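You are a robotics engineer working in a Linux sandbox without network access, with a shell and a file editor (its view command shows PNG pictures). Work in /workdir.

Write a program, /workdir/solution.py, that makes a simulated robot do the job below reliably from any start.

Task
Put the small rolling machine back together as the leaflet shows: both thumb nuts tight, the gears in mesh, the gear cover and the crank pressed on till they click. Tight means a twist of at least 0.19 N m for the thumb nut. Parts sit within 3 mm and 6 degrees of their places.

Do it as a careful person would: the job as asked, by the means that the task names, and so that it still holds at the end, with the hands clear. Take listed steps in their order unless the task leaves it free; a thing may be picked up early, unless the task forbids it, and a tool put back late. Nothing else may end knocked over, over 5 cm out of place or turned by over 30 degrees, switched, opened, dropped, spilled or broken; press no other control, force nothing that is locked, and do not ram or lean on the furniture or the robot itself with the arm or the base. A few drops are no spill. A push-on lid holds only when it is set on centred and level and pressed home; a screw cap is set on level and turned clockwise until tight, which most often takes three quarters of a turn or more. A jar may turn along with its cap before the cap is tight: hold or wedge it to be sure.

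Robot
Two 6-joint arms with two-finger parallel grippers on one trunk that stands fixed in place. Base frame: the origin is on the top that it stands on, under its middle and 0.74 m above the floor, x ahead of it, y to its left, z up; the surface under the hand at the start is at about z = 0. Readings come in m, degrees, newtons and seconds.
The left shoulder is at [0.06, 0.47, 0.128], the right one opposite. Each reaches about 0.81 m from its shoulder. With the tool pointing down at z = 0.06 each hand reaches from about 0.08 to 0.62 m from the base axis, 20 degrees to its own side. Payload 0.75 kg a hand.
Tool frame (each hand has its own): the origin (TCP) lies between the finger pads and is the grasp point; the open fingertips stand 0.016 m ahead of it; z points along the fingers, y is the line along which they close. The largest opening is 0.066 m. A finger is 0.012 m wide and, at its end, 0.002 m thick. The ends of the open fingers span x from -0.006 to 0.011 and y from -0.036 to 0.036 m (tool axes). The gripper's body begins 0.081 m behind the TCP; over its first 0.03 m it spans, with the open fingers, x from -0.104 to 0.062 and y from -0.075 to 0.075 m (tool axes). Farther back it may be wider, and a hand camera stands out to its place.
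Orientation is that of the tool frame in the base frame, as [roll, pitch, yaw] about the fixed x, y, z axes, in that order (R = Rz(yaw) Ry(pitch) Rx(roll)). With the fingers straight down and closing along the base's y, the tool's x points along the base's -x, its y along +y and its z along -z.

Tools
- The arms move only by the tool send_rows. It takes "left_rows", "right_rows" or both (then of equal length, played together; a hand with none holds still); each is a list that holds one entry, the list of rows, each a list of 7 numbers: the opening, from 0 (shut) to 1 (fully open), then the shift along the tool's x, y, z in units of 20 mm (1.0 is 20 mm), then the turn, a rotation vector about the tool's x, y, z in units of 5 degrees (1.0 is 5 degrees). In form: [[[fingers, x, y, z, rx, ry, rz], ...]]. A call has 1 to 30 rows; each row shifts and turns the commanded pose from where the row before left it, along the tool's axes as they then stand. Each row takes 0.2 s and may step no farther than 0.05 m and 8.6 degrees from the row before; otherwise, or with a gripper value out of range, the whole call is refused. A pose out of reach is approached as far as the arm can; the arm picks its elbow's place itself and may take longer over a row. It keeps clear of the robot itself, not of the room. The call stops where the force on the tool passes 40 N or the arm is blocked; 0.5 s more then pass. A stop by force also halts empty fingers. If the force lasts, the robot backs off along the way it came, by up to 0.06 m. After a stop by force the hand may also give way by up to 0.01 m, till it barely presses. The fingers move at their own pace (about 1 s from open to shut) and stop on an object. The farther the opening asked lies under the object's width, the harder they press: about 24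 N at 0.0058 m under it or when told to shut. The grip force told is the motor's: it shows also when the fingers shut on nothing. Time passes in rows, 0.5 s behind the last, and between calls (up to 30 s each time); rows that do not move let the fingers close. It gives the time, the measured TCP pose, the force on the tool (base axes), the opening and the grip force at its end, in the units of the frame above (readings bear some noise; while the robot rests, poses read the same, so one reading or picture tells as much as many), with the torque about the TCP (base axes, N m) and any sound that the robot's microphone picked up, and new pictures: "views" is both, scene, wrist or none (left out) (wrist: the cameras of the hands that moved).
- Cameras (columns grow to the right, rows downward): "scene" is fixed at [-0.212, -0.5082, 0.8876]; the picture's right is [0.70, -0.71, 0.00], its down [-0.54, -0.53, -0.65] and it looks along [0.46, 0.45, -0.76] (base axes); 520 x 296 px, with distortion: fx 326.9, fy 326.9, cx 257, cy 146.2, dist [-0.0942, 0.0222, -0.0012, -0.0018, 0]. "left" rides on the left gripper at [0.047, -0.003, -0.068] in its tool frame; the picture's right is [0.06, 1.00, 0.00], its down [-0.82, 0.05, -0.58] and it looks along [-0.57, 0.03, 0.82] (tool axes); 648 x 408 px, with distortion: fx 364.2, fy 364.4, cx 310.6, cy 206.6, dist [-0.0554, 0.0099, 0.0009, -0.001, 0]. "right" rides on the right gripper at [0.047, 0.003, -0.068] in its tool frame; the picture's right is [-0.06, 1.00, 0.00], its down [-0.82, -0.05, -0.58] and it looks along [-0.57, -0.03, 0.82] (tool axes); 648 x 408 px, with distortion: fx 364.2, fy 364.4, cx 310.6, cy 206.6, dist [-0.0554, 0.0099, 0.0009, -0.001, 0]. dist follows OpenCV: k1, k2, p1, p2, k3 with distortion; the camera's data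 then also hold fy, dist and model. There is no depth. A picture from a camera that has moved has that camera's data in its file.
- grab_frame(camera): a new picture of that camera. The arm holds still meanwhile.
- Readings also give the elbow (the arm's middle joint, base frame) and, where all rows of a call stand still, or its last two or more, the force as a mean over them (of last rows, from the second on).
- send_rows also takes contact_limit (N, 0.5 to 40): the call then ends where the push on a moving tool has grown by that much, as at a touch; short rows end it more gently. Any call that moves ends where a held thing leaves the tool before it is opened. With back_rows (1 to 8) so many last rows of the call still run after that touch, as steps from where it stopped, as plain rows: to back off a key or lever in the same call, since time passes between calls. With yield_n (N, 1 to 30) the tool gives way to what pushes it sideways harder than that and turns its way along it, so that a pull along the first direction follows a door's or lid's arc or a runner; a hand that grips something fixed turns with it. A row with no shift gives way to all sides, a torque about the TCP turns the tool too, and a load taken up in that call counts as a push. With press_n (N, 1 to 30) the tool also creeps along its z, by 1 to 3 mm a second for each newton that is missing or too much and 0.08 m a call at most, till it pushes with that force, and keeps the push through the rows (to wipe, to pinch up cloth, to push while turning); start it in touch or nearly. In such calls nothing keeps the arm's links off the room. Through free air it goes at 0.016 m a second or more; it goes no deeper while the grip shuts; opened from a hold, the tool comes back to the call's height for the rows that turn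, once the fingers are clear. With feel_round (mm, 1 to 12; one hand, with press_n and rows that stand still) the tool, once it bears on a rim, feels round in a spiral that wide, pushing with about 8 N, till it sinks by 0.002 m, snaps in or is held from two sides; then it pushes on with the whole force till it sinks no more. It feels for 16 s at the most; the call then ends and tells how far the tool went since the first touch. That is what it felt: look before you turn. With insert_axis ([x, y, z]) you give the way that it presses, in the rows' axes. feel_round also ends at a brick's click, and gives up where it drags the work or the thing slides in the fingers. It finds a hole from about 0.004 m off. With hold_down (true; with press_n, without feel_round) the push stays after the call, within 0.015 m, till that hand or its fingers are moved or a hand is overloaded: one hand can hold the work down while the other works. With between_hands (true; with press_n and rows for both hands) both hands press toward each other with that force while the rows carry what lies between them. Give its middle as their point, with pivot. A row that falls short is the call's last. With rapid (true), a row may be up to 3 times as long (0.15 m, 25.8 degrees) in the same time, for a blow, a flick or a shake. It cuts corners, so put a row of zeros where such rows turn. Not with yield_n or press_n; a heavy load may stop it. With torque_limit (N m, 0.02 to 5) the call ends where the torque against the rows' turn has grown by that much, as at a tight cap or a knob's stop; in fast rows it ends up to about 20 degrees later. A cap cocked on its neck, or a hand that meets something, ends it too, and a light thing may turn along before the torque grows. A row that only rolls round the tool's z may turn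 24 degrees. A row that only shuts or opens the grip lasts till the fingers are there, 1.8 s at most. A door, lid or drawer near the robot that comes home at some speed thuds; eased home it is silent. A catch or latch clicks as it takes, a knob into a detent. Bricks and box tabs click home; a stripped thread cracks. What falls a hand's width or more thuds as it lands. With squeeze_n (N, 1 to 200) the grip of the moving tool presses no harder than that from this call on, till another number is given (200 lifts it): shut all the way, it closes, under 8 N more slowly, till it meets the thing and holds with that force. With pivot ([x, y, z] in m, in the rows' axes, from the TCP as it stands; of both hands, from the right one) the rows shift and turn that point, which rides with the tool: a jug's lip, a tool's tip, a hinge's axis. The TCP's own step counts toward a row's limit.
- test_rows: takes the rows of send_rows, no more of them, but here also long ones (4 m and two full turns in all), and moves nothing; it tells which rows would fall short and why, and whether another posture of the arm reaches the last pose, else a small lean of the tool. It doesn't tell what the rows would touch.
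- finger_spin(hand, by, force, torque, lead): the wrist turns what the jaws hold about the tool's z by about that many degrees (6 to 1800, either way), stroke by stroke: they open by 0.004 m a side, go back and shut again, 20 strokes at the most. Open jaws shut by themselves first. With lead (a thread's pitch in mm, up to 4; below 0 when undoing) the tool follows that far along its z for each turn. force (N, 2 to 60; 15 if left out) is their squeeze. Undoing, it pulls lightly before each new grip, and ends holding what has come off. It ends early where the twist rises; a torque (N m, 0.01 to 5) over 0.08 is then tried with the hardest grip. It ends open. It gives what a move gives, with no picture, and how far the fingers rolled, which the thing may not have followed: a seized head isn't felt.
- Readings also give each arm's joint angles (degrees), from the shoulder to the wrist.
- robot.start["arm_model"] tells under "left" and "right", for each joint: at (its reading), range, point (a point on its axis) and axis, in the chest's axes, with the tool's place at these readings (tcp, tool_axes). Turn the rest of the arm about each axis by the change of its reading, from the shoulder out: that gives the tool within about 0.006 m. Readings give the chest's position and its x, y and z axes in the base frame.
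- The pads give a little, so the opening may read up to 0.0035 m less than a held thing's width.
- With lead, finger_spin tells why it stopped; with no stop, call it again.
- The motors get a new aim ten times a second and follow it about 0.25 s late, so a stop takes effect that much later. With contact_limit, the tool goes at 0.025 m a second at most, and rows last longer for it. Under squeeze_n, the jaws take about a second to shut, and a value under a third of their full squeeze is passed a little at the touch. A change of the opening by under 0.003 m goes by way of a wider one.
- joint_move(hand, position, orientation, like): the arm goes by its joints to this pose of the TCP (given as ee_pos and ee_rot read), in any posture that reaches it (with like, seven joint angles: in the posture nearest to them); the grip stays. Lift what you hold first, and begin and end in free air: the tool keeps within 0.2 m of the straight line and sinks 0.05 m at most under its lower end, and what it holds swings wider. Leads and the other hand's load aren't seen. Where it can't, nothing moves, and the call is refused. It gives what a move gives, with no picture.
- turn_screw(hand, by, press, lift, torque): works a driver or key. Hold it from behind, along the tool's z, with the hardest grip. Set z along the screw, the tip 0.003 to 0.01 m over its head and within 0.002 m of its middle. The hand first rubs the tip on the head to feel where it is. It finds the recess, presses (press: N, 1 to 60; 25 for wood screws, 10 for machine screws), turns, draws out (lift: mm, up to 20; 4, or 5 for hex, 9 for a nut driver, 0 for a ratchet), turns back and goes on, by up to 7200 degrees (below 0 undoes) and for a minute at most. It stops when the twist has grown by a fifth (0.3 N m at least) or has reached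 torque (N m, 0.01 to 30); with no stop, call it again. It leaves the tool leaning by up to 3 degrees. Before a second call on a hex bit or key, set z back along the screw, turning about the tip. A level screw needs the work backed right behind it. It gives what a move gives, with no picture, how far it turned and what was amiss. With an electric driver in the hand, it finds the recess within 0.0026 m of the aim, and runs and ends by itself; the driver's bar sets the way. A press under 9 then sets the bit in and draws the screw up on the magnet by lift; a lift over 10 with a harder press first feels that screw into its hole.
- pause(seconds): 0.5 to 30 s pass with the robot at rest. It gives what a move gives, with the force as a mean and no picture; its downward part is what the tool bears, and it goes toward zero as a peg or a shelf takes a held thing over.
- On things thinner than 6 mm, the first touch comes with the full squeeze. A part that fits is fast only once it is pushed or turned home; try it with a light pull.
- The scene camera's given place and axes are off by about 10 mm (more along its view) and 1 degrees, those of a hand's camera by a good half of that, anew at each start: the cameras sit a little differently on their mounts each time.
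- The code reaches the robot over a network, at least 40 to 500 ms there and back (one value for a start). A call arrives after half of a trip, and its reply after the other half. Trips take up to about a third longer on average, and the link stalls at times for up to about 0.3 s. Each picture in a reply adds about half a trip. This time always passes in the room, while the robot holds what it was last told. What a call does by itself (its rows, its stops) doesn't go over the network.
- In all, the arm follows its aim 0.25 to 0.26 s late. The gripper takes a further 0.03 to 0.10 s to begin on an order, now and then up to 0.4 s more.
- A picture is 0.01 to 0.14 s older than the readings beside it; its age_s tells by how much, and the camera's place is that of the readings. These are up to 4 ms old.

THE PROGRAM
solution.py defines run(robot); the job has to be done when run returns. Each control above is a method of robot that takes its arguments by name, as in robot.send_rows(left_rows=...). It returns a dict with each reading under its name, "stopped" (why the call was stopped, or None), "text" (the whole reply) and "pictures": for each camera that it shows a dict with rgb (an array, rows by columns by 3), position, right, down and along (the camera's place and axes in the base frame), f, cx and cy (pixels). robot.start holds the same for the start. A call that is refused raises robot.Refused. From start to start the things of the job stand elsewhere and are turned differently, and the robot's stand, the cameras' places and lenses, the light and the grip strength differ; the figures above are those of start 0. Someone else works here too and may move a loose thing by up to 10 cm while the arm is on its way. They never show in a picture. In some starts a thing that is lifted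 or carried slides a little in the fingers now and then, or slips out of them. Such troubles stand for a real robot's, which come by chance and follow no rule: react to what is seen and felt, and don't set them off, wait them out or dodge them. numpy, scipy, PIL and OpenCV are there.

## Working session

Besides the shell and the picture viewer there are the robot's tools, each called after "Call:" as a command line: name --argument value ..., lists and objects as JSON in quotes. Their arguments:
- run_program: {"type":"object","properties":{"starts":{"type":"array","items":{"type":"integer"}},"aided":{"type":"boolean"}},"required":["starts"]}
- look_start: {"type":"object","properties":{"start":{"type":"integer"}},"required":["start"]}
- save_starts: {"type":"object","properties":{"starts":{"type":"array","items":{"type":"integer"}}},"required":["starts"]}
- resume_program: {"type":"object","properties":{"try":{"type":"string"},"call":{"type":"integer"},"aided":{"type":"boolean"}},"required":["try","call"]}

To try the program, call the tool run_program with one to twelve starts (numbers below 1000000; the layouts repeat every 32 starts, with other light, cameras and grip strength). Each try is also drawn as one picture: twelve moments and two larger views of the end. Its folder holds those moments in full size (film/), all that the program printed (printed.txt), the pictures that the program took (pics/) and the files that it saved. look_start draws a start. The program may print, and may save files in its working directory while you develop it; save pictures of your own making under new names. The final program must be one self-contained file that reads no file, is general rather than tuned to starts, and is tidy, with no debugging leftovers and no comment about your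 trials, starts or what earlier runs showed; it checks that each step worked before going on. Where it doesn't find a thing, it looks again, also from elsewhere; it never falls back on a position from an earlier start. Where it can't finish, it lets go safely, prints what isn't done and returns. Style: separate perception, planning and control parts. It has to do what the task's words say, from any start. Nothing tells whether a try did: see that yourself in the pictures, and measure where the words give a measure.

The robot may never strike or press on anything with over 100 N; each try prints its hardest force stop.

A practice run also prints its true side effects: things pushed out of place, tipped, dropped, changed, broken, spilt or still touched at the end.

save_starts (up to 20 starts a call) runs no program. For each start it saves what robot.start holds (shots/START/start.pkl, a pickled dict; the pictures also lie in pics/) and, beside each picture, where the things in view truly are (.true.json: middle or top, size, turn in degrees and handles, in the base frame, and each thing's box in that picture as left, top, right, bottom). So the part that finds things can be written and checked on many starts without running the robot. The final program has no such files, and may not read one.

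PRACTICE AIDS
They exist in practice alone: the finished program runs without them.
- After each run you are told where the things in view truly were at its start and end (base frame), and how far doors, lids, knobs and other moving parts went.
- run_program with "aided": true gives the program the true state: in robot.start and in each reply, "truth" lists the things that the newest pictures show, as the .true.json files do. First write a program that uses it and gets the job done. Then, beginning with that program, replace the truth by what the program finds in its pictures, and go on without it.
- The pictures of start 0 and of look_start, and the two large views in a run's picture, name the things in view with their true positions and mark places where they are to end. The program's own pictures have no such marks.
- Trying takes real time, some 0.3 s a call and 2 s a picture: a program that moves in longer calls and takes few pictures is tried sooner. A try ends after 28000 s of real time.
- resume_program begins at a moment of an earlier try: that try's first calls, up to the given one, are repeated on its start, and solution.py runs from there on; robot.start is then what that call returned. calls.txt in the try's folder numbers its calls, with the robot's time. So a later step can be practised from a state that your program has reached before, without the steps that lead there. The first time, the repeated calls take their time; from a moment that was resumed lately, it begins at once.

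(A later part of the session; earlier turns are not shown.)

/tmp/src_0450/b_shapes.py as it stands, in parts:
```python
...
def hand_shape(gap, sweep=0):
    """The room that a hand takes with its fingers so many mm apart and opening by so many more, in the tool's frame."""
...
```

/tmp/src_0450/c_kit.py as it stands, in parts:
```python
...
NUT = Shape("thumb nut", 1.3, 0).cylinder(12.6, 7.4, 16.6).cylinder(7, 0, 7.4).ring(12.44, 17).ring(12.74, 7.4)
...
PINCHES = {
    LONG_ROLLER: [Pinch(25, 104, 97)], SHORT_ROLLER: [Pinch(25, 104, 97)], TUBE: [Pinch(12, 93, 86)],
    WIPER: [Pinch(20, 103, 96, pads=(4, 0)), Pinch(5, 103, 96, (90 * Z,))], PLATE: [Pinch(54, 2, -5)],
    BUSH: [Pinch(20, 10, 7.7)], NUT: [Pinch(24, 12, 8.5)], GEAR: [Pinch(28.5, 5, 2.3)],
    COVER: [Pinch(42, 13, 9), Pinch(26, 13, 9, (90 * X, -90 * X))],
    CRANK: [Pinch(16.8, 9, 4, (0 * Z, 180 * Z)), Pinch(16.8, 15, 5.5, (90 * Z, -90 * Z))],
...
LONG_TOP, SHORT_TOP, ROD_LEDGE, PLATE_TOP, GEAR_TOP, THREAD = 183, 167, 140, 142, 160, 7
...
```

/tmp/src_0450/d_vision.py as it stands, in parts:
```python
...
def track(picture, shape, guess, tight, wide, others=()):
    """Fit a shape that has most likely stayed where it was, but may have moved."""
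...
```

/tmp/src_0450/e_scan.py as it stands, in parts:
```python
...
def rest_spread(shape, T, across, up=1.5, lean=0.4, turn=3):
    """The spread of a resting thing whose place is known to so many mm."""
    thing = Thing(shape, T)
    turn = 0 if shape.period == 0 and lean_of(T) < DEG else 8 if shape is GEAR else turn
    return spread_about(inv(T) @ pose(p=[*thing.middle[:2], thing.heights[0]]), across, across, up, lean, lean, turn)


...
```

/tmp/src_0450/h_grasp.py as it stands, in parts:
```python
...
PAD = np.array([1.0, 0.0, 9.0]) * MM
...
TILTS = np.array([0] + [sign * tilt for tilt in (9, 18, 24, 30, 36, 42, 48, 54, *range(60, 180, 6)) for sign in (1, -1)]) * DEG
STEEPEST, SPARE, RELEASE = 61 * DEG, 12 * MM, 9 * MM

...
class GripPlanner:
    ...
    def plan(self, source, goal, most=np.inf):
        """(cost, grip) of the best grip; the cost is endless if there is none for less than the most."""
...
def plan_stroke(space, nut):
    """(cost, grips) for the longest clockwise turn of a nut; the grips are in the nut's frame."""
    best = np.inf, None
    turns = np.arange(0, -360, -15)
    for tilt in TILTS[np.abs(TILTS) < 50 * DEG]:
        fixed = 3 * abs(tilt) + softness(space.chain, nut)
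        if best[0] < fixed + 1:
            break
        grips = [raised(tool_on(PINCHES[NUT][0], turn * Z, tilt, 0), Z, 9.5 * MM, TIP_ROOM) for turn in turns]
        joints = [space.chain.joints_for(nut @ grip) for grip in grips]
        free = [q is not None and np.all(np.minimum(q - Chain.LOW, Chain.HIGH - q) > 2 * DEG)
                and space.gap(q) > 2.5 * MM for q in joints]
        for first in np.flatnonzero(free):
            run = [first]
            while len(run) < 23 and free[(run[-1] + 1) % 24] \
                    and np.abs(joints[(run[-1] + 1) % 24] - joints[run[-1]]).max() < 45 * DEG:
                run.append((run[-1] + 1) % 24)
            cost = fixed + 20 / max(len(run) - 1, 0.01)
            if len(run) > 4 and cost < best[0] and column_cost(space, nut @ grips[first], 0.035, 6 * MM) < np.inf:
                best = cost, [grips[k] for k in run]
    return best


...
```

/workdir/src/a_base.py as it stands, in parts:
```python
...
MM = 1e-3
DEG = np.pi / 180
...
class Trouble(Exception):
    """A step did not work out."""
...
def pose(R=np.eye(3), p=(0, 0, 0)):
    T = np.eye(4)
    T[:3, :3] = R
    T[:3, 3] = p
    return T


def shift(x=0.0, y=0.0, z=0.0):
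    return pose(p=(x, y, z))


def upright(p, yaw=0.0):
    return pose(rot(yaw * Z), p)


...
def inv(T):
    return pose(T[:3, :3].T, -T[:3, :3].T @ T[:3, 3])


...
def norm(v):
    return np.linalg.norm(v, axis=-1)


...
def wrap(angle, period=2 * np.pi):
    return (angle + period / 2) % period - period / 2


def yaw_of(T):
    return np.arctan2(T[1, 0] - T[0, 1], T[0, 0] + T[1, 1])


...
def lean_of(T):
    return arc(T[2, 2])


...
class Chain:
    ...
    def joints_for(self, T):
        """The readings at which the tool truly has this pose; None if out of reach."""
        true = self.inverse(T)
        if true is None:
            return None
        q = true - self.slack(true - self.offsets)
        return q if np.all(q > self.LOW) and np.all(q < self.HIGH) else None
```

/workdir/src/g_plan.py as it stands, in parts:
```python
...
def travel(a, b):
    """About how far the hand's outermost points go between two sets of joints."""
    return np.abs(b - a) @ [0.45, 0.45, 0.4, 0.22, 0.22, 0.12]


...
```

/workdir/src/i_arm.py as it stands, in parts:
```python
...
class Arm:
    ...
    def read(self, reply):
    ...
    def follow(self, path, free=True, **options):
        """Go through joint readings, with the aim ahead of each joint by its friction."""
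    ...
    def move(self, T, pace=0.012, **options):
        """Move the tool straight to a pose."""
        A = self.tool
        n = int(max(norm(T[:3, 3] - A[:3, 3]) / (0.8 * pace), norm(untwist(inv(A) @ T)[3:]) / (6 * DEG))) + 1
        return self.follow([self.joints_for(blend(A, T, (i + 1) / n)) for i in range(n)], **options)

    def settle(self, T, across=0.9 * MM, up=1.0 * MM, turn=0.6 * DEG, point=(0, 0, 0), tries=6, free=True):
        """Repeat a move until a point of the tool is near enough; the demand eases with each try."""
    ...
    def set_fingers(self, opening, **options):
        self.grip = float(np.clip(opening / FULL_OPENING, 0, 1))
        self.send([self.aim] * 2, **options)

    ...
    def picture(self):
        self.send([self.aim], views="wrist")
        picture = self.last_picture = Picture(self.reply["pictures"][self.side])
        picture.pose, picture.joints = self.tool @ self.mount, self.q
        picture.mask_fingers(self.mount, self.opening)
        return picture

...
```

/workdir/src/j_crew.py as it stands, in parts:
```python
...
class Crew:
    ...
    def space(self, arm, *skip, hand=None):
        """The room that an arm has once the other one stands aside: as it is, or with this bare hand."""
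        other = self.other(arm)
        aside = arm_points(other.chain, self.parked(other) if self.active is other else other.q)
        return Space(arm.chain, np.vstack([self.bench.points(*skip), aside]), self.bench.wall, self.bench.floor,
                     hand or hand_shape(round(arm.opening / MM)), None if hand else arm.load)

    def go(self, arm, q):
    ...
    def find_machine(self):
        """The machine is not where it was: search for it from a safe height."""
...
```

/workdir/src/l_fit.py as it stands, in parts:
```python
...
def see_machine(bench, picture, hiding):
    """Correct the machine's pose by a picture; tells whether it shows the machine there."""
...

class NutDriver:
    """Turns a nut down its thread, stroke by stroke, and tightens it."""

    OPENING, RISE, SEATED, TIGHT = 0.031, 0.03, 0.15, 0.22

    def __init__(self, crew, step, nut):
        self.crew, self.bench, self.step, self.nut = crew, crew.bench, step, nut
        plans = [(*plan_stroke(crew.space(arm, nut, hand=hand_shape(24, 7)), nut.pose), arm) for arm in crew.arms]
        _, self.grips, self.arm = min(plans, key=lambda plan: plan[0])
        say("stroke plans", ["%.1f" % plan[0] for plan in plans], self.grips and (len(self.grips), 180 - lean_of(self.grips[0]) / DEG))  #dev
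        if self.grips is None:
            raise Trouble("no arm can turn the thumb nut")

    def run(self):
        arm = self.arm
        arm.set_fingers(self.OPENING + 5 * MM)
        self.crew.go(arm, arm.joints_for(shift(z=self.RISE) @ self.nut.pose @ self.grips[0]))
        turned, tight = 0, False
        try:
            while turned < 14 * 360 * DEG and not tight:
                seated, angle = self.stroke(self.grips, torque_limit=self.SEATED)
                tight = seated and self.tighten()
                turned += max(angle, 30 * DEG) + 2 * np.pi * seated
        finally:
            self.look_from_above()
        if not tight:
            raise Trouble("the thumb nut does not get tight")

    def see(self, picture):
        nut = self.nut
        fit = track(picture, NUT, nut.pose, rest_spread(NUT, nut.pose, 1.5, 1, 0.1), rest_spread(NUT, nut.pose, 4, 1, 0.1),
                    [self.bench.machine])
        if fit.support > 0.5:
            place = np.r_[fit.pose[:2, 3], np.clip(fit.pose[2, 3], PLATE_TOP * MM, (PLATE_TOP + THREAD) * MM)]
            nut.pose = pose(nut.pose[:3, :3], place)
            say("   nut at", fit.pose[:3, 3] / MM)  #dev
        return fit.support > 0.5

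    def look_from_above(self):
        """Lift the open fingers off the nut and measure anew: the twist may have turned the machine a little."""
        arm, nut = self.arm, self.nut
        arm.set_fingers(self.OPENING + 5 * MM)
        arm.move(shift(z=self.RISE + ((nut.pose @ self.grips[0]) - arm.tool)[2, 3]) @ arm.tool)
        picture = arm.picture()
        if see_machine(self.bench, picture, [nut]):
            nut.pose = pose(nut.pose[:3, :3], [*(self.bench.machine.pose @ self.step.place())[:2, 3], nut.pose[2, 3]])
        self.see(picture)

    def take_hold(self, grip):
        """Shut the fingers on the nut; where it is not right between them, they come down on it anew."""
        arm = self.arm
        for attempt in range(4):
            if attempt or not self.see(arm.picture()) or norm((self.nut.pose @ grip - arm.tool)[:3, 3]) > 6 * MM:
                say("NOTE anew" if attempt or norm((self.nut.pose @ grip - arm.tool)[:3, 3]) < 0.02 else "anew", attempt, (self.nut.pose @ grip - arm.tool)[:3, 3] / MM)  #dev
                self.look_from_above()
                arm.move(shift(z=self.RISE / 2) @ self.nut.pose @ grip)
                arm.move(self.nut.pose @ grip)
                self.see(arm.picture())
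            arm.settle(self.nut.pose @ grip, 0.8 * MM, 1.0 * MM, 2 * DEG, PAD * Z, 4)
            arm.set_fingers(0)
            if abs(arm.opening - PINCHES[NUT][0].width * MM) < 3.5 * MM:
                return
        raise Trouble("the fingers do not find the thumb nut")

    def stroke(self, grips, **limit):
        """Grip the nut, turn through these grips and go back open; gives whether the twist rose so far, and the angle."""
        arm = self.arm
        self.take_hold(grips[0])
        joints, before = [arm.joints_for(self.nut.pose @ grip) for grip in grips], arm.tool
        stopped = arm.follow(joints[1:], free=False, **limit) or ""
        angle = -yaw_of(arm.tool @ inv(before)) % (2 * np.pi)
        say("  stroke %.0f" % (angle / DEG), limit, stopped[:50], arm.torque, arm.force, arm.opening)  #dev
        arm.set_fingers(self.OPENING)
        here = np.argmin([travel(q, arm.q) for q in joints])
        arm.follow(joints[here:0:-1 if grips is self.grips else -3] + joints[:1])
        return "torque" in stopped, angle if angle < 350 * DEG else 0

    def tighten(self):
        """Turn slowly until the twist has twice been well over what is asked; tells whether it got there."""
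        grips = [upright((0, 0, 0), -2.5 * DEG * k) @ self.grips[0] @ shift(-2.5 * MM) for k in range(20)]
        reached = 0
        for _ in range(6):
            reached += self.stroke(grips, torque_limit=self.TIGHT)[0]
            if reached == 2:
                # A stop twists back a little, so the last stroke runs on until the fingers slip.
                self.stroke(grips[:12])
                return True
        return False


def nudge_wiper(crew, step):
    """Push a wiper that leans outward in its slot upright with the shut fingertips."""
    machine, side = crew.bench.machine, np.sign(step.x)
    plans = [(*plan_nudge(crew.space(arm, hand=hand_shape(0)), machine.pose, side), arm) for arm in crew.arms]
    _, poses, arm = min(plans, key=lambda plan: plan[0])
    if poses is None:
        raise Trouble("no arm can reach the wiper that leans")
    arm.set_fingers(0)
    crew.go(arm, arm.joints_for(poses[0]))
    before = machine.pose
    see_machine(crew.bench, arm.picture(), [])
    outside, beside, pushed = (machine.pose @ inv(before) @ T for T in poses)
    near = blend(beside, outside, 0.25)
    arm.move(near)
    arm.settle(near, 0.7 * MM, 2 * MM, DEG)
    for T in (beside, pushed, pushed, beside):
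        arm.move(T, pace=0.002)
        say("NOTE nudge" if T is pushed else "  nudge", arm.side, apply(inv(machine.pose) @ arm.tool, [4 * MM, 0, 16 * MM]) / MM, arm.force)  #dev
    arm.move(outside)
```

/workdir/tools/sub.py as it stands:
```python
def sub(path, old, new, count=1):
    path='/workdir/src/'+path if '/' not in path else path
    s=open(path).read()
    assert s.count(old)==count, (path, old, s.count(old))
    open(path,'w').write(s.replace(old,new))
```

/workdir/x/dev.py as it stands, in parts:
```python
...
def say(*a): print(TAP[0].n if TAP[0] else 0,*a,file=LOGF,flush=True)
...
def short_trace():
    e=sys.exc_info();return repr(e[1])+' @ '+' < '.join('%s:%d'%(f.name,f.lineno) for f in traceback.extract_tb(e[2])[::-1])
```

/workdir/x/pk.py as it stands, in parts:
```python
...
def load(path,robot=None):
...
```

```bash
cd /workdir && grep -n "stroke\|anew" runs/053_start50/log.txt | cut -c1-150 | sed -n 1,34p; python - <<'E'
import pickle,numpy as np
for r,a,b in(('053_start50',500,700),('053_start54',500,600)):
    S=pickle.load(open('/workdir/runs/%s/shots.pkl'%r,'rb'));last=None
    for s in S:
        if a<=s['n']<=b:
            h=[(t['name'][:9],np.round(np.array(t['centre'])*1e3,1).tolist(),round(t['yaw'])) for t in s['truth'] if t['name'] in('end housing','side plate') or t['name']=='thumb nut' and t['centre'][2]>.1]
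            print(s['n'],h[:3])
E
```

```text
243:434 stroke plans ['5.0', '9.5'] (7, np.float64(9.000000000000028))
246:437 anew 0 [  1.64   4.94 -34.89]
252:446   stroke 90 {'torque_limit': 0.15}  [-0.02  0.    0.11] [-1.   1.3 -0.3] 0.024
255:453   stroke 90 {'torque_limit': 0.15}  [-0.16 -0.13  0.09] [-0.4  1.8 -4.9] 0.023
258:462   stroke 90 {'torque_limit': 0.15}  [-0.15 -0.13  0.01] [-1.9  2.3 -2.1] 0.024
261:468   stroke 89 {'torque_limit': 0.15}  [-0.15 -0.14  0.07] [-4.   2.6  0. ] 0.023
264:474   stroke 89 {'torque_limit': 0.15}  [0.07 0.05 0.05] [-0.2  0.6 -0.6] 0.024
267:480   stroke 89 {'torque_limit': 0.15}  [-0.15 -0.06  0.1 ] [-4.   2.8  0. ] 0.023
270:489   stroke 90 {'torque_limit': 0.15}  [-0.1   0.03  0.05] [-4.3  1.4 -3.7] 0.024
273:494   stroke 90 {'torque_limit': 0.15}  [-0.02 -0.03  0.06] [-3.9  2.5  0. ] 0.023
276:500   stroke 90 {'torque_limit': 0.15}  [-0.08 -0.02  0.05] [-4.   2.1 -0.6] 0.024
279:509   stroke 90 {'torque_limit': 0.15}  [-0.15 -0.05  0.07] [-3.7  1.3 -0.4] 0.023
282:515   stroke 90 {'torque_limit': 0.15}  [-0.08 -0.12  0.1 ] [-4.7  3.1  0.1] 0.024
285:522   stroke 89 {'torque_limit': 0.15}  [-0.13 -0.06  0.11] [-3.3  2.4 -0.1] 0.023
288:531   stroke 90 {'torque_limit': 0.15}  [-0.15 -0.12  0.05] [-1.4  2.2 -4.7] 0.024
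291:538   stroke 90 {'torque_limit': 0.15}  [-0.12 -0.09  0.07] [-5.3  4.7  0. ] 0.023
294:544   stroke 90 {'torque_limit': 0.15}  [0.04 0.01 0.01] [-3.2  3.8  0.5] 0.024
297:552   stroke 90 {'torque_limit': 0.15}  [-0.04  0.03  0.05] [-2.6  3.2 -5.2] 0.023
300:558   stroke 90 {'torque_limit': 0.15}  [-0.01  0.03  0.07] [-1.7  2.5  0.3] 0.024
303:567   stroke 90 {'torque_limit': 0.15}  [0.01 0.07 0.1 ] [-1.6  1.5 -0.8] 0.023
306:574   stroke 90 {'torque_limit': 0.15}  [-0.11 -0.1   0.06] [-3.1  3.9 -2.1] 0.024
309:583   stroke 90 {'torque_limit': 0.15}  [-0.17 -0.01  0.04] [-2.1  2.3 -4.5] 0.023
312:592   stroke 90 {'torque_limit': 0.15}  [-0.14 -0.07  0.07] [-2.5  2.4 -5.5] 0.024
315:599   stroke 90 {'torque_limit': 0.15}  [-0.17 -0.1   0.06] [-3.   3.1 -0.7] 0.023
318:605   stroke 90 {'torque_limit': 0.15}  [-0.14 -0.06  0.05] [-3.6  3.7 -0.4] 0.024
322:613   stroke 89 {'torque_limit': 0.15} stopped in row 13 (left hand): the torque grew by  [ 0.03  0.   -0.11] [ 1.3 -0.9  1.7] 0.023
325:616 NOTE anew 0 [ -0.01   4.14 -14.25]
332:627   stroke 25 {'torque_limit': 0.22} stopped in row 11 (left hand): the torque grew by  [ 0.01 -0.02 -0.12] [ 0.2 -0.1  1.4] 0.023
336:635   stroke 33 {'torque_limit': 0.22} stopped in row 14 (left hand): the torque grew by  [ 0.08 -0.02 -0.01] [ 1.5 -0.9  3.7] 0.0232
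339:643   stroke 27 {}  [-0.02 -0.09  0.11] [-2.8  1.8 -2.9] 0.023
381:715 stroke plans ['1.4', '6.8'] (22, np.float64(0.0))
384:719 anew 0 [  1.35   2.77 -31.44]
390:731   stroke 315 {'torque_limit': 0.15}  [0.19 0.01 0.03] [0.7 0.8 2.3] 0.0238
393:741   stroke 315 {'torque_limit': 0.15}  [0.04 0.1  0.07] [ 1.3 -0.7 -0.7] 0.023
503 [('end housi', [339.0, 70.0, 78.0], -11), ('side plat', [339.0, 70.0, 139.0], -11), ('thumb nut', [391.0, 60.0, 154.0], 10)]
512 [('end housi', [339.0, 70.0, 78.0], -11), ('side plat', [339.0, 70.0, 139.0], -11), ('thumb nut', [391.0, 60.0, 154.0], -82)]
518 [('end housi', [339.0, 71.0, 78.0], -11), ('side plat', [339.0, 70.0, 139.0], -11), ('thumb nut', [392.0, 61.0, 154.0], -171)]
525 [('end housi', [340.0, 72.0, 78.0], -9), ('side plat', [340.0, 72.0, 139.0], -9), ('thumb nut', [393.0, 64.0, 153.0], 99)]
534 [('end housi', [340.0, 72.0, 78.0], -9), ('side plat', [340.0, 72.0, 139.0], -9), ('thumb nut', [393.0, 64.0, 153.0], 10)]
541 [('end housi', [341.0, 74.0, 78.0], -8), ('side plat', [341.0, 73.0, 139.0], -8), ('thumb nut', [394.0, 66.0, 153.0], -80)]
547 [('end housi', [341.0, 75.0, 78.0], -7), ('side plat', [342.0, 75.0, 139.0], -6), ('thumb nut', [395.0, 69.0, 153.0], -170)]
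555 [('end housi', [342.0, 76.0, 78.0], -6), ('side plat', [342.0, 75.0, 139.0], -6), ('thumb nut', [395.0, 70.0, 152.0], 99)]
561 [('end housi', [342.0, 77.0, 78.0], -5), ('side plat', [343.0, 76.0, 139.0], -5), ('thumb nut', [396.0, 72.0, 152.0], 11)]
570 [('end housi', [342.0, 77.0, 78.0], -5), ('side plat', [342.0, 76.0, 139.0], -5), ('thumb nut', [396.0, 72.0, 152.0], -80)]
577 [('end housi', [343.0, 78.0, 78.0], -4), ('side plat', [343.0, 78.0, 139.0], -4), ('thumb nut', [397.0, 75.0, 152.0], -169)]
586 [('end housi', [343.0, 78.0, 78.0], -4), ('side plat', [343.0, 78.0, 139.0], -4), ('thumb nut', [397.0, 75.0, 151.0], 99)]
595 [('end housi', [343.0, 79.0, 78.0], -3), ('side plat', [344.0, 79.0, 139.0], -3), ('thumb nut', [397.0, 76.0, 151.0], 10)]
602 [('end housi', [344.0, 80.0, 78.0], -2), ('side plat', [344.0, 80.0, 139.0], -2), ('thumb nut', [398.0, 78.0, 151.0], -82)]
608 [('end housi', [344.0, 81.0, 78.0], -1), ('side plat', [345.0, 81.0, 139.0], -1), ('thumb nut', [398.0, 80.0, 151.0], -171)]
616 [('end housi', [344.0, 82.0, 78.0], -1), ('side plat', [345.0, 82.0, 139.0], -1), ('thumb nut', [398.0, 81.0, 150.0], 99)]
619 [('end housi', [344.0, 82.0, 78.0], -1), ('side plat', [345.0, 82.0, 139.0], -1), ('thumb nut', [398.0, 81.0, 150.0], 99)]
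622 [('end housi', [344.0, 82.0, 78.0], -1), ('side plat', [345.0, 82.0, 139.0], -1), ('thumb nut', [398.0, 81.0, 150.0], 99)]
630 [('end housi', [344.0, 82.0, 78.0], -1), ('side plat', [345.0, 82.0, 139.0], -1), ('thumb nut', [398.0, 81.0, 150.0], 93)]
638 [('end housi', [344.0, 82.0, 78.0], -1), ('side plat', [345.0, 82.0, 139.0], -1), ('thumb nut', [398.0, 81.0, 150.0], 86)]
648 [('end housi', [344.0, 82.0, 78.0], -1), ('side plat', [345.0, 82.0, 139.0], -1), ('thumb nut', [398.0, 81.0, 150.0], 86)]
653 [('end housi', [344.0, 82.0, 78.0], -1), ('side plat', [345.0, 82.0, 139.0], -1), ('thumb nut', [398.0, 81.0, 150.0], 86)]
656 [('end housi', [344.0, 82.0, 78.0], -1), ('side plat', [345.0, 82.0, 139.0], -1), ('thumb nut', [398.0, 81.0, 150.0], 86)]
662 [('end housi', [344.0, 82.0, 78.0], -1), ('side plat', [345.0, 82.0, 139.0], -1), ('thumb nut', [398.0, 81.0, 150.0], 86)]
664 [('end housi', [344.0, 82.0, 78.0], -1), ('side plat', [345.0, 82.0, 139.0], -1), ('thumb nut', [281.0, 84.0, 163.0], -164)]
666 [('end housi', [344.0, 82.0, 78.0], -1), ('side plat', [345.0, 82.0, 139.0], -1), ('thumb nut', [308.0, 35.0, 169.0], -165)]
668 [('end housi', [344.0, 82.0, 78.0], -1), ('side plat', [345.0, 82.0, 139.0], -1), ('thumb nut', [230.0, 99.0, 168.0], -164)]
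670 [('end housi', [344.0, 82.0, 78.0], -1), ('side plat', [345.0, 82.0, 139.0], -1), ('thumb nut', [209.0, 44.0, 196.0], -165)]
672 [('end housi', [344.0, 82.0, 78.0], -1), ('side plat', [345.0, 82.0, 139.0], -1), ('thumb nut', [209.0, 44.0, 196.0], -165)]
673 [('end housi', [344.0, 82.0, 78.0], -1), ('side plat', [345.0, 82.0, 139.0], -1), ('thumb nut', [209.0, 44.0, 196.0], -165)]
675 [('end housi', [344.0, 82.0, 78.0], -1), ('side plat', [345.0, 82.0, 139.0], -1), ('thumb nut', [234.0, -40.0, 266.0], -164)]
677 [('end housi', [344.0, 82.0, 78.0], -1), ('side plat', [345.0, 82.0, 139.0], -1), ('thumb nut', [322.0, -29.0, 268.0], -173)]
679 [('end housi', [344.0, 82.0, 78.0], -1), ('side plat', [345.0, 82.0, 139.0], -1), ('thumb nut', [404.0, -112.0, 264.0], 174)]
681 [('end housi', [344.0, 82.0, 78.0], -1), ('side plat', [345.0, 82.0, 139.0], -1), ('thumb nut', [281.0, -140.0, 281.0], 95)]
683 [('end housi', [344.0, 82.0, 78.0], -1), ('side plat', [345.0, 82.0, 139.0], -1), ('thumb nut', [144.0, -42.0, 264.0], -153)]
685 [('end housi', [344.0, 82.0, 78.0], -1), ('side plat', [345.0, 82.0, 139.0], -1), ('thumb nut', [221.0, -141.0, 266.0], -168)]
688 [('end housi', [344.0, 82.0, 78.0], -1), ('side plat', [345.0, 82.0, 139.0], -1), ('thumb nut', [316.0, -437.0, 264.0], 132)]
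690 [('end housi', [344.0, 82.0, 78.0], -1), ('side plat', [345.0, 82.0, 139.0], -1), ('thumb nut', [316.0, -437.0, 263.0], 132)]
692 [('end housi', [344.0, 82.0, 78.0], -1), ('side plat', [345.0, 82.0, 139.0], -1), ('thumb nut', [316.0, -437.0, 263.0], 132)]
694 [('end housi', [344.0, 82.0, 78.0], -1), ('side plat', [345.0, 82.0, 139.0], -1), ('thumb nut', [315.0, -437.0, 263.0], 132)]
697 [('end housi', [344.0, 82.0, 78.0], -1), ('side plat', [345.0, 82.0, 139.0], -1), ('thumb nut', [286.0, 86.0, 172.0], -161)]
501 [('end housi', [320.0, 28.0, 78.0], 81), ('side plat', [320.0, 28.0, 139.0], -100), ('thumb nut', [329.0, 81.0, 152.0], -5)]
510 [('end housi', [320.0, 28.0, 78.0], 81), ('side plat', [320.0, 29.0, 139.0], -99), ('thumb nut', [328.0, 81.0, 151.0], 31)]
519 [('end housi', [268.0, 36.0, 81.0], 33), ('side plat', [272.0, 31.0, 142.0], -147), ('thumb nut', [317.0, 60.0, 153.0], 103)]
522 [('end housi', [265.0, 42.0, 78.0], 32), ('side plat', [265.0, 42.0, 139.0], -148), ('thumb nut', [310.0, 71.0, 150.0], 102)]
525 [('end housi', [265.0, 42.0, 78.0], 32), ('side plat', [265.0, 42.0, 139.0], -148), ('thumb nut', [310.0, 71.0, 150.0], 102)]
533 [('end housi', [265.0, 44.0, 78.0], 31), ('side plat', [265.0, 44.0, 139.0], -149), ('thumb nut', [311.0, 71.0, 150.0], 101)]
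536 [('end housi', [265.0, 44.0, 78.0], 31), ('side plat', [265.0, 44.0, 139.0], -149), ('thumb nut', [311.0, 71.0, 150.0], 101)]
544 [('end housi', [265.0, 47.0, 78.0], 28), ('side plat', [265.0, 47.0, 139.0], -152), ('thumb nut', [313.0, 72.0, 150.0], 98)]
547 [('end housi', [265.0, 47.0, 78.0], 28), ('side plat', [265.0, 47.0, 139.0], -152), ('thumb nut', [313.0, 72.0, 150.0], 98)]
556 [('end housi', [277.0, 70.0, 78.0], 11), ('side plat', [277.0, 70.0, 139.0], -169), ('thumb nut', [330.0, 81.0, 150.0], 82)]
559 [('end housi', [277.0, 70.0, 78.0], 11), ('side plat', [277.0, 70.0, 139.0], -169), ('thumb nut', [330.0, 81.0, 150.0], 82)]
562 [('end housi', [277.0, 70.0, 78.0], 11), ('side plat', [277.0, 70.0, 139.0], -169), ('thumb nut', [330.0, 81.0, 150.0], 82)]
571 [('end housi', [277.0, 70.0, 78.0], 11), ('side plat', [277.0, 70.0, 139.0], -169), ('thumb nut', [330.0, 81.0, 150.0], 81)]
579 [('end housi', [277.0, 70.0, 78.0], 11), ('side plat', [278.0, 70.0, 139.0], -169), ('thumb nut', [330.0, 80.0, 150.0], 79)]
590 [('end housi', [277.0, 70.0, 78.0], 11), ('side plat', [278.0, 70.0, 139.0], -169), ('thumb nut', [330.0, 80.0, 150.0], 79)]
595 [('end housi', [277.0, 70.0, 78.0], 11), ('side plat', [278.0, 70.0, 139.0], -169), ('thumb nut', [330.0, 80.0, 150.0], 79)]
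598 [('end housi', [277.0, 70.0, 78.0], 11), ('side plat', [278.0, 70.0, 139.0], -169), ('thumb nut', [330.0, 80.0, 150.0], 79)]
```

```bash
cd /workdir && cat > /tmp/t3.py <<'E'
import re,glob,numpy as np
R=[]
for d in sorted(glob.glob('runs/04[4-9]*')+glob.glob('runs/05*')):
    try: L=open(d+'/log.txt').read().splitlines()
    except: continue
    tot=None
    for l in L:
        w=l.split()
        if len(w)<3: continue
        if w[1]=='stroke' and w[2]=='plans': tot=0;zs=[];n=0
        elif tot is not None and w[1]=='nut' and w[2]=='at': z=float(re.findall(r'-?\d+\.\d*',l)[2])
        elif tot is not None and w[1]=='stroke':
            zs.append((tot,z));tot+=float(w[2]);n+=1
            if 'torque grew' in l or '0.22' in w[4]:
                e=[zz-(149-t/360) for t,zz in zs]
                R.append((tot,n,d[5:],w[2],np.median(e),np.std(e)));tot=None
for r in sorted(R): print('%d/%d(%.1f,%.1f)'%(r[0],r[1],r[4],r[5]),end=' ')
print();print([r[2] for r in sorted(R)[:4]],[r[2] for r in sorted(R)[-4:]])
E
python /tmp/t3.py
```

```text
2155/24(-3.2,0.3) 2170/7(-1.5,0.1) 2172/8(-1.9,0.2) 2183/7(-2.0,0.3) 2185/7(-2.3,0.3) 2185/7(-1.6,0.1) 2185/7(-1.5,0.2) 2187/7(-1.5,0.3) 2188/7(-2.4,0.4) 2189/7(-2.6,0.2) 2189/7(-2.3,0.4) 2189/8(-2.1,0.2) 2190/7(-2.1,0.2) 2190/13(-2.3,0.2) 2191/7(-2.0,0.1) 2191/7(-2.0,0.1) 2192/7(-2.3,0.2) 2192/8(-1.9,0.5) 2193/7(-1.9,0.3) 2193/13(-1.3,0.2) 2197/7(-2.3,0.1) 2199/7(-2.0,0.2) 2199/7(-1.8,0.4) 2200/7(-2.1,0.2) 2203/7(-2.0,0.2) 2204/7(-2.1,0.3) 2204/7(-1.9,0.2) 2205/7(-1.9,0.3) 2208/8(-2.3,0.2) 2208/8(-1.4,0.2) 2211/8(-2.0,0.1) 2212/8(-1.4,0.2) 2212/8(-1.9,0.5) 2212/8(-3.0,0.3) 2225/7(-2.9,0.3) 2228/7(-1.6,0.1) 2229/7(-1.8,0.1) 2234/7(-1.1,0.1) 2234/8(-2.5,0.4) 2235/8(-1.4,0.7) 2237/8(-1.5,0.1) 2246/8(-1.7,0.1) 2274/8(-1.7,0.2) 2341/8(-1.7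,0.3) 2424/12(-2.7,0.2) 2523/9(-0.9,0.4) 
['053_start50', '048_start24', '053_start48', '048_start25'] ['046_start20', '053_start54', '050_start26', '053_start14']
```

```bash
cd /workdir && cat > tools/nutturn.py <<'E'
# true turn of each nut relative to the housing, from set-on to the end (mod 360): nutturn.py 053 ...
import sys,glob,pickle,re,numpy as np
for a in sys.argv[1:]:
  for d in sorted(glob.glob('/workdir/runs/%s*'%a)):
    S=pickle.load(open(d+'/shots.pkl','rb'));L=[l.split() for l in open(d+'/log.txt') if l.strip()];out=[]
    st=[int(w[0]) for w in L if w[1:3]==['stroke','plans']];ends=[int(w[0]) for w in L if w[1:3]==['STATE','step']]+[99999]
    for n0 in st:
        n1=min(e for e in ends if e>n0);seq=[];side=1 if n0==st[0] else -1
        for s in S:
            if n0<=s['n']<=n1:
                h=[t for t in s['truth'] if t['name']=='end housing'];N=[t for t in s['truth'] if t['name']=='thumb nut' and t['centre'][2]>.14]
                if not h: continue
                h=h[0];ax=np.array([np.cos(np.radians(h['yaw'])),np.sin(np.radians(h['yaw']))])
                N=[t for t in N if side*(np.array(t['centre'][:2])-h['centre'][:2])@ax>0]
                if N: seq.append((h['yaw']-N[0]['yaw'],h['yaw']))
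        if not seq: continue
        r=np.array([(x[0]-seq[0][0]+180)%360-180 for x in seq]);k=[int(round(v)) for i,v in enumerate(r) if i==0 or abs(v-r[i-1])>.5]
        out.append('%s hy%+d'%(k[-4:],(seq[-1][1]-seq[0][1]+180)%360-180))
    print(d[-12:],*out)
E
python tools/nutturn.py 050 053
```

```text
/050_start15 [-167, 156, 38, 43] hy-4 [94, 24, 25, 27] hy+2
/050_start25 [-179, 130, 90, 35] hy-3 [178, 131, 83, 27] hy+0
/050_start26 [93, 30, 37, 45] hy-1 [142, -118, -111, -110] hy+0
/050_start27 [82, 33, 34, 36] hy-3 [131, 83, 37, 42] hy+3
/050_start28 [-128, -164, 160, 45] hy+0 [85, 19, 22, 30] hy+2
/050_start29 [140, 96, 21, 24] hy+0 [6, 39, 40, 41] hy-3
/050_start30 [-123, -158, 166, 42] hy+2 [89, 23, 24, 25] hy+0
/050_start31 [92, 20, 23, 25] hy+1 [-15, 16, 22, 24] hy+0
/053_start13 [39, 46, 48, 51] hy+0 [32, 44, 46, 51] hy-5
/053_start14 [-69, 24, 25, 36] hy-1 [-11, -3, -1, 10] hy-4
/053_start33 [35, 39, 43, 51] hy-4 [32, 35, 36, 39] hy+0
/053_start34
/053_start48 [46, 50, 51, 58] hy+2 [37, 38, 40, 49] hy-3
/053_start50 [-76, 14, 20, 27] hy+18 [84, 22, 23, 28] hy-2
/053_start54 [41, 40, 41, 43] hy-69 [23, 24, 25, 31] hy-1
/053_start83 [35, 37, 38, 40] hy+1 [81, 36, 38, 41] hy-4
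```

```bash
cd /workdir && for d in runs/053*; do grep -A1 "anew [0-3]" $d/log.txt | grep "see_machine" | awk '{printf "%s/%s ", $6,$7}'; echo; done; sed -n 1,60p x/dev.py | cut -c1-220
```

```text
0.83/125 0.77/139 0.81/393 
0.78/201 0.73/225 0.84/100 
0.76/326 0.73/314 0.79/84 0.81/97 

0.89/196 0.88/195 0.83/78 
0.8/134 0.2/226 0.75/353 0.75/358 
0.8/144 0.14/135 0.19/150 0.12/158 0.23/134 0.77/270 0.83/333 
0.85/130 0.74/262 0.71/225 
import time,os,traceback
cv2.setNumThreads(1)
np.set_printoptions(precision=2,suppress=True,linewidth=220)
LOGF=open('log.txt','w');T0=time.time();TAP=[None];SHOTS=[];VERB=[0]
def say(*a): print(TAP[0].n if TAP[0] else 0,*a,file=LOGF,flush=True)
class Tap:
    def __init__(s,robot): s.r=robot;s.start=robot.start;s.Refused=robot.Refused;s.n=0;s.truth=list(robot.start.get('truth',[]));TAP[0]=s;s.clock=0
    def __getattr__(s,k):
        f=getattr(s.r,k)
        def g(**kw):
            d=f(**kw);s.n+=1;s.clock=d.get('clock',s.clock)
            if d.get('truth'): s.truth=d['truth']
            extra=[l for l in d['text'].split('\n') if not l.startswith(('clock','left_','right_','chest','left joints','right joints','stops so far','hardest press'))]
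            if extra: say('   #',k,' | '.join(extra)[:400])
            return d
        return g
def six(D): return np.r_[D[:3,3]/MM,rotvec(D[:3,:3])/DEG]
_send=Arm.send
def send(s,aims,*a,**k):
    q0=s.q;c0=s.aim;r=_send(s,aims,*a,**k)
    if VERB[0]: say('    ',s.side[0],len(aims),'daim',(aims[-1]-c0)/DEG,'dq',(s.q-q0)/DEG,'lead',(s.aim-s.q)/DEG,'p',s.tool[:3,3]/MM,'F',s.force)
    return r
Arm.send=send
_picture=Arm.picture
def picture(s):
    p=_picture(s);d=s.reply['pictures'][s.side];p.shot=dict(i=len(SHOTS),data={k:v for k,v in d.items() if k!='rgb'},jpg=cv2.imencode('.jpg',p.rgb,[1,96,cv2.IMWRITE_JPEG_SAMPLING_FACTOR,cv2.IMWRITE_JPEG_SAMPLING_FACTOR_4
Arm.picture=picture
_locate=locate;QUIET=('sightings','<genexpr>','fit_mount','confirm','resting_fits','<listcomp>')
def locate(p,shape,guess,spread,others=()):
    f=_locate(p,shape,guess,spread,others);who=sys._getframe(1).f_code.co_name
    if who=='track': return f
    if hasattr(p,'shot') and who not in QUIET:
        p.shot['fits'].append((key(shape),guess,f.pose,spread,[(key(t.shape),t.pose) for t in others]));p.shot['tag']=who
        say('   loc',p.shot['i'],who,key(shape),round(f.support,2),f.count,six(inv(guess)@f.pose).round(1))
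    return f
import sys
def keep(obj,name):
    dump((obj,TAP[0].n,TAP[0].truth),f'state_{TAP[0].n}.gz');say('STATE',name,'clock %.0f wall %.0f cpu %.0f'%(TAP[0].clock,time.time()-T0,time.process_time()))
def finish():
    import resource;pickle.dump(SHOTS,open('shots.pkl','wb'));say('END clock %.0f wall %.0f cpu %.0f MB %.0f'%(TAP[0].clock,time.time()-T0,time.process_time(),resource.getrusage(0).ru_maxrss/1024))
def true_pose(t): return upright([*t['centre'][:2],t['foot_top_z'][0]],t['yaw']*DEG)@shift(-.0327*(t['name']=='crank'))
_track=track
def track(p,shape,guess,tight,wide,others=()):
    f=_track(p,shape,guess,tight,wide,others);who=sys._getframe(1).f_code.co_name
    if hasattr(p,'shot'):
        p.shot['fits'].append((key(shape),guess,f.pose,(tight,wide),[(key(t.shape),t.pose) for t in others]));p.shot['tag']=who
        say('   trk',p.shot['i'],who,key(shape),round(f.support,2),f.count,six(inv(guess)@f.pose).round(1))
    return f
def short_trace():
    e=sys.exc_info();return repr(e[1])+' @ '+' < '.join('%s:%d'%(f.name,f.lineno) for f in traceback.extract_tb(e[2])[::-1])
```

```bash
cd /workdir && python - <<'E'
s=open('src/l_fit.py').read()
a=s.index('class NutDriver:');b=s.index('def nudge_wiper')
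new='''class NutDriver:
    """Turns a nut down its thread, stroke by stroke, and tightens it."""

    OPENING, RISE, SEATED, TIGHT = 0.031, 0.03, 0.15, 0.22
    FREE_RUN = 5.75 * 360 * DEG

    def __init__(self, crew, step, nut):
        self.crew, self.bench, self.step, self.nut = crew, crew.bench, step, nut
        self.arm, self.grips, self.turned = None, None, 0

    def run(self):
        for _ in range(3):
            self.move_in()
            try:
                tight = self.drive()
            except Trouble:
                say("NOTE", short_trace())  #dev
                tight = False
            if not self.look_from_above():
                self.crew.find_machine()
                self.centre()
            if tight:
                return
        raise Trouble("the thumb nut does not get tight")

    def move_in(self):
        """Choose the arm and its stroke, and bring the open fingers over the nut."""
        crew, nut = self.crew, self.nut
        plans = [(*plan_stroke(crew.space(arm, nut, hand=hand_shape(24, 7)), nut.pose), arm) for arm in crew.arms]
        _, self.grips, self.arm = min(plans, key=lambda plan: plan[0])
        say("stroke plans", ["%.1f" % plan[0] for plan in plans], self.grips and (len(self.grips), 180 - lean_of(self.grips[0]) / DEG))  #dev
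        if self.grips is None:
            raise Trouble("no arm can turn the thumb nut")
        self.arm.set_fingers(self.OPENING + 5 * MM)
        crew.go(self.arm, self.arm.joints_for(shift(z=self.RISE) @ nut.pose @ self.grips[0]))

    def drive(self):
        """Long strokes while the nut runs free, then slow ones; tells whether their twist twice got high enough."""
        slow = [upright((0, 0, 0), -2.5 * DEG * k) @ self.grips[0] @ shift(-2.5 * MM) for k in range(20)]
        stops, stopped = [], False
        while len(stops) < 30:
            room = int((self.FREE_RUN - self.turned) / STROKE_STEP)
            if room > 2 and not stopped:
                stopped = self.stroke(self.grips[:room + 1], torque_limit=self.SEATED)
            else:
                stopped = self.stroke(slow, torque_limit=self.TIGHT)
                stops.append(stopped)
            if sum(stops[-6:]) == 2:
                # A stop twists back a little, so the last stroke runs on until the fingers slip.
                self.stroke(slow[:12])
                return True
        return False

    def centre(self):
        place = self.bench.machine.pose @ self.step.place()
        self.nut.pose = pose(self.nut.pose[:3, :3], [*place[:2, 3], self.nut.pose[2, 3]])

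    def see(self, picture):
        """Correct the poses of machine and nut by a picture; tells whether it shows the machine where it was."""
        nut = self.nut
        if not see_machine(self.bench, picture, [nut]):
            return False
        self.centre()
        tight, wide = (rest_spread(NUT, nut.pose, across, 1, 0.1) for across in (1.5, 4))
        fit = track(picture, NUT, nut.pose, tight, wide, [self.bench.machine])
        if fit.support > 0.5:
            place = np.r_[fit.pose[:2, 3], np.clip(fit.pose[2, 3], PLATE_TOP * MM, (PLATE_TOP + THREAD) * MM)]
            nut.pose = pose(nut.pose[:3, :3], place)
            say("   nut at", fit.pose[:3, 3] / MM)  #dev
        return True

    def look_from_above(self):
        """Lift the open fingers off the nut and measure anew, as the twist may have turned the machine."""
        arm = self.arm
        arm.set_fingers(self.OPENING + 5 * MM)
        arm.move(shift(z=self.RISE + (self.nut.pose @ self.grips[0] - arm.tool)[2, 3]) @ arm.tool)
        return self.see(arm.picture())

    def take_hold(self, grip):
        """Shut the fingers on the nut; where it is not right between them, they come down on it anew."""
        arm = self.arm
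        for attempt in range(4):
            if attempt or not self.see(arm.picture()) or norm((self.nut.pose @ grip - arm.tool)[:3, 3]) > 6 * MM:
                say("NOTE anew" if attempt or norm((self.nut.pose @ grip - arm.tool)[:3, 3]) < 0.02 else "anew", attempt, (self.nut.pose @ grip - arm.tool)[:3, 3] / MM)  #dev
                if not self.look_from_above():
                    break
                arm.move(shift(z=self.RISE / 2) @ self.nut.pose @ grip)
                arm.move(self.nut.pose @ grip)
                self.see(arm.picture())
            arm.settle(self.nut.pose @ grip, 0.8 * MM, 1.0 * MM, 2 * DEG, PAD * Z, 4)
            arm.set_fingers(0)
            if abs(arm.opening - PINCHES[NUT][0].width * MM) < 3.5 * MM:
                return
        raise Trouble("the fingers do not find the thumb nut")

    def stroke(self, grips, **limit):
        """Grip the nut, turn through these grips and go back open; tells whether the twist rose to the limit."""
        arm = self.arm
        self.take_hold(grips[0])
        joints, before = [arm.joints_for(self.nut.pose @ grip) for grip in grips], arm.tool
        stopped = arm.follow(joints[1:], free=False, **limit) or ""
        angle = wrap(np.pi - 10 * DEG + yaw_of(arm.tool @ inv(before)))
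        self.turned += np.pi - 10 * DEG - angle
        say("  stroke %.0f" % ((np.pi - 10 * DEG - angle) / DEG), limit, stopped[:50], arm.torque, arm.force, arm.opening)  #dev
        arm.set_fingers(self.OPENING)
        arm.follow(joints[np.argmin([travel(q, arm.q) for q in joints])::-1])
        return "torque" in stopped


'''
new=new.replace('''        angle = wrap(np.pi - 10 * DEG + yaw_of(arm.tool @ inv(before)))
        self.turned += np.pi - 10 * DEG - angle
        say("  stroke %.0f" % ((np.pi - 10 * DEG - angle) / DEG),''','''        angle = (10 * DEG - yaw_of(arm.tool @ inv(before))) % (2 * np.pi) - 10 * DEG
        self.turned += angle
        say("  stroke %.0f" % (angle / DEG),''')
open('src/l_fit.py','w').write(s[:a]+new+s[b:])
exec(open('tools/sub.py').read())
sub('h_grasp.py','''    turns = np.arange(0, -360, -15)
''','''    turns = -np.arange(24) * STROKE_STEP / DEG
''')
sub('h_grasp.py','''STEEPEST, SPARE, RELEASE = 61 * DEG, 12 * MM, 9 * MM''','''STEEPEST, STROKE_STEP, SPARE, RELEASE = 61 * DEG, 15 * DEG, 12 * MM, 9 * MM''')
E
grep -n "" runs/053_start34/log.txt | sed -n '/STATE step 2/,$p' | grep -v "hover" | cut -d: -f2- | cut -c1-140 | sed -n 1,48p
```

```text
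126 STATE step 2 blue wiper clock 226 wall 171 cpu 20
126 plans blue wiper ['1.8', 'inf']
126 plans blue wiper ['inf', 'inf', '8.9']
126 plans blue wiper ['3.0', 'inf']
126 plans blue wiper ['2.6', 'inf']
129    loc 41 sees blue wiper 0.98 118 [-0.5 -0.1  0.3  0.6  0.1  0.5]
132    loc 42 sees blue wiper 0.78 97 [ 0.2  0.4  1.4 -0.   0.7 -0.4]
135 pick left blue wiper tilt 31 lean 1 [-0.31  0.17  0.55  0.01 -0.22  0.21] open 0.0189 32.8 [1.9 0.3 1.7]
137    trk 43 see_load blue wiper 0.89 113 [-3.2 -0.2 -0.4 -0.1  1.5  0.5]
137 inspection [ -0.05 -29.97  25.  ] cost 2.98
139    trk 44 see_load blue wiper 0.77 113 [-2.1  0.  -0.1 -0.   0.6 -0. ]
139    trk 44 see_machine machine2 0.79 53 [-0.7  0.2  0.1  0.   0.   0.1]
144    PECK 26 [-0.09  0.61 24.23  0.02 -0.03  0.05] [ 0.7 -4.2  9. ]
145    on [-0.21  0.55 24.16  0.03 -0.34 -0.01] [ 0.5 -2.2 11.8]
146 inspection [ -0.   -29.99  25.  ] cost 3.30
148    trk 45 see_load blue wiper 0.79 113 [-0.   0.  -0.2 -0.  -0.   0. ]
148    trk 45 see_machine machine2 0.83 55 [-0.1  0.2  0.2 -0.   0.  -0.1]
154    PECK 26 [ 1.25  0.37 24.03 -0.03 -0.37  0.07] [ 0.2 -1.4  4.3]
155    on [ 1.15  0.39 23.93 -0.03 -0.37  0.07] [ 0.7 -2.5 10.5]
156 inspection [ -0.01 -30.    25.  ] cost 3.36
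158    trk 46 see_load blue wiper 0.75 113 [-0.  -0.  -0.1 -0.   0.   0.1]
158    trk 46 see_machine machine2 0.89 60 [-0.1  0.  -0.1 -0.  -0.   0.1]
163    PECK 26 [ 0.82  0.59 24.18 -0.02 -0.12  1.24] [ 0.9 -0.4  3.7]
164    on [ 0.84  0.65 24.11  0.25 -0.22  1.12] [ 1.5 -3.   8.4]
165 inspection [  0.01 -30.01  25.  ] cost 3.35
167    trk 47 see_load blue wiper 0.72 113 [ 0. -0. -0.  0. -0. -0.]
167    trk 47 see_machine machine2 0.84 46 [ 0.3 -0.5  0.2  0.  -0.   0.1]
172    PECK 26 [-0.08 -0.25 23.9  -0.04 -0.17 -1.05] [-0.1 -1.8  6.1]
173    on [-0.18 -0.23 23.8  -0.04 -0.17 -1.04] [ 0.2 -2.4 12.8]
174 inspection [  0. -30.  25.] cost 3.36
176    trk 48 see_load blue wiper 0.74 113 [ 0. -0.  0.  0. -0. -0.]
176    trk 48 see_machine machine2 0.85 56 [ 0.1  0.6  0.1  0.   0.  -0.2]
183    PECK 26 [ 0.03  0.26 23.85 -0.05 -0.27 -0.09] [ 0.9 -0.2  8.4]
184    on [-0.1   0.16 23.82 -0.05 -0.47 -0.07] [ 1.8 -2.6 13. ]
185 inspection [ -0.01 -29.99  25.  ] cost 3.36
187    trk 49 see_load blue wiper 0.77 113 [-0.1 -0.   0.   0.  -0.   0. ]
187    trk 49 see_machine machine2 0.91 55 [-0.2 -0.3  0.1 -0.   0.   0.1]
194    PECK 26 [ 1.37 -0.13 24.06 -0.1  -0.24  0.12] [ 0.5 -0.3  2.4]
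195    on [ 1.39 -0.04 23.86 -0.1  -0.24  0.12] [ 0.8 -1.4 10.7]
196 inspection [ -0.   -30.01  25.  ] cost 3.36
198    trk 50 see_load blue wiper 0.8 113 [ 0.   0.  -0.  -0.  -0.   0.1]
198    trk 50 see_machine machine2 0.82 54 [ 0.2  0.1  0.   0.  -0.   0. ]
203    PECK 26 [-0.05  0.6  24.24 -0.05 -0.22  0.01] [ 0.7 -1.5  5.5]
204    on [-0.16  0.56 24.12 -0.05 -0.32  0.03] [ 0.8 -2.5 11.4]
205 inspection [  0.01 -29.99  25.  ] cost 3.35
207    trk 51 see_load blue wiper 0.79 113 [ 0.   0.  -0.1 -0.   0.  -0.1]
207    trk 51 see_machine machine2 0.87 64 [ 0.  -0.1  0.2  0.   0.  -0.1]
212    PECK 26 [ 0.12 -0.46 23.67  0.03 -0.16  0.91] [ 0.5 -1.9  3.5]
```

```bash
cd /workdir && cat tools/fits.py | head -20; cat tools/t_load.py | cut -c1-250; python tools/fits.py 053_start34 2 2 150 43 44 45 50
```

```text
# fits.py run cols scale half idx...   (idx: n or a-b)
exec(open('/workdir/tools/ld.py').read())
S=pickle.load(open(glob.glob('/workdir/runs/'+sys.argv[1])[0]+'/shots.pkl','rb'));ims=[]
idx=[i for a in sys.argv[5:] for i in (range(int(a.split('-')[0]),int(a.split('-')[1])+1) if '-' in a else [int(a)]) if i<len(S)]
for i in idx:
    s=S[i];p=pic(s);half=int(sys.argv[4]);sc=float(sys.argv[3])
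    im=draw(p,[(SHAPES[n],T,[Thing(SHAPES[a],b) for a,b in o]) for n,g,T,sp,o in s["fits"]],sc,half or None,gain=1.2)
    ims.append(label(im,f"{i} n{s['n']} {s['tag']}"))
sheet(ims,int(sys.argv[2]),'/workdir/v/a.png')
# in-hand fits vs truth. t_load.py shapeword runs...
exec(open('/workdir/tools/ld.py').read())
rows=[]
for d in sorted(sum([glob.glob('/workdir/runs/%s*'%a) for a in sys.argv[2:]],[])):
    try: S=pickle.load(open(d+'/shots.pkl','rb'))
    except Exception: continue
    for s in S:
        for n,g,T,sp,o in s['fits']:
            if isinstance(sp,tuple) and n in SHAPES and not n.startswith('machine') and sys.argv[1] in n and s['opening']<.06 and norm(Thing(SHAPES[n],g).middle-s['tool'][:3,3])<.09:
                sh=SHAPES[n];tr=[t for t in s['truth'] if t['name']==n and 'centre' in t]
                if not tr: continue
                t=min(tr,key=lambda t:norm(t['centre']-Thing(sh,g).middle));c=np.array(t['centre'])
                if norm(c-Thing(sh,g).middle)>.03: continue
                rows.append((d[-11:],s,n,g,T,sp,o,c,t))
if __name__=='__main__':
    for n in sorted({r[2] for r in rows}):
        R=[r for r in rows if r[2]==n];e=np.array([(Thing(SHAPES[n],r[4]).middle-r[7])/MM for r in R])
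        print(n,len(R),'z mean %.1f sd %.1f'%(e[:,2].mean(),e[:,2].std()),'big:',[(r[0],r[1]['i'],round(x[2],1),int(np.arcsin((inv(r[4])@r[1]['tool'])[2,0])/DEG)) for r,x in zip(R,e) if abs(x[2])>3][:14])
```

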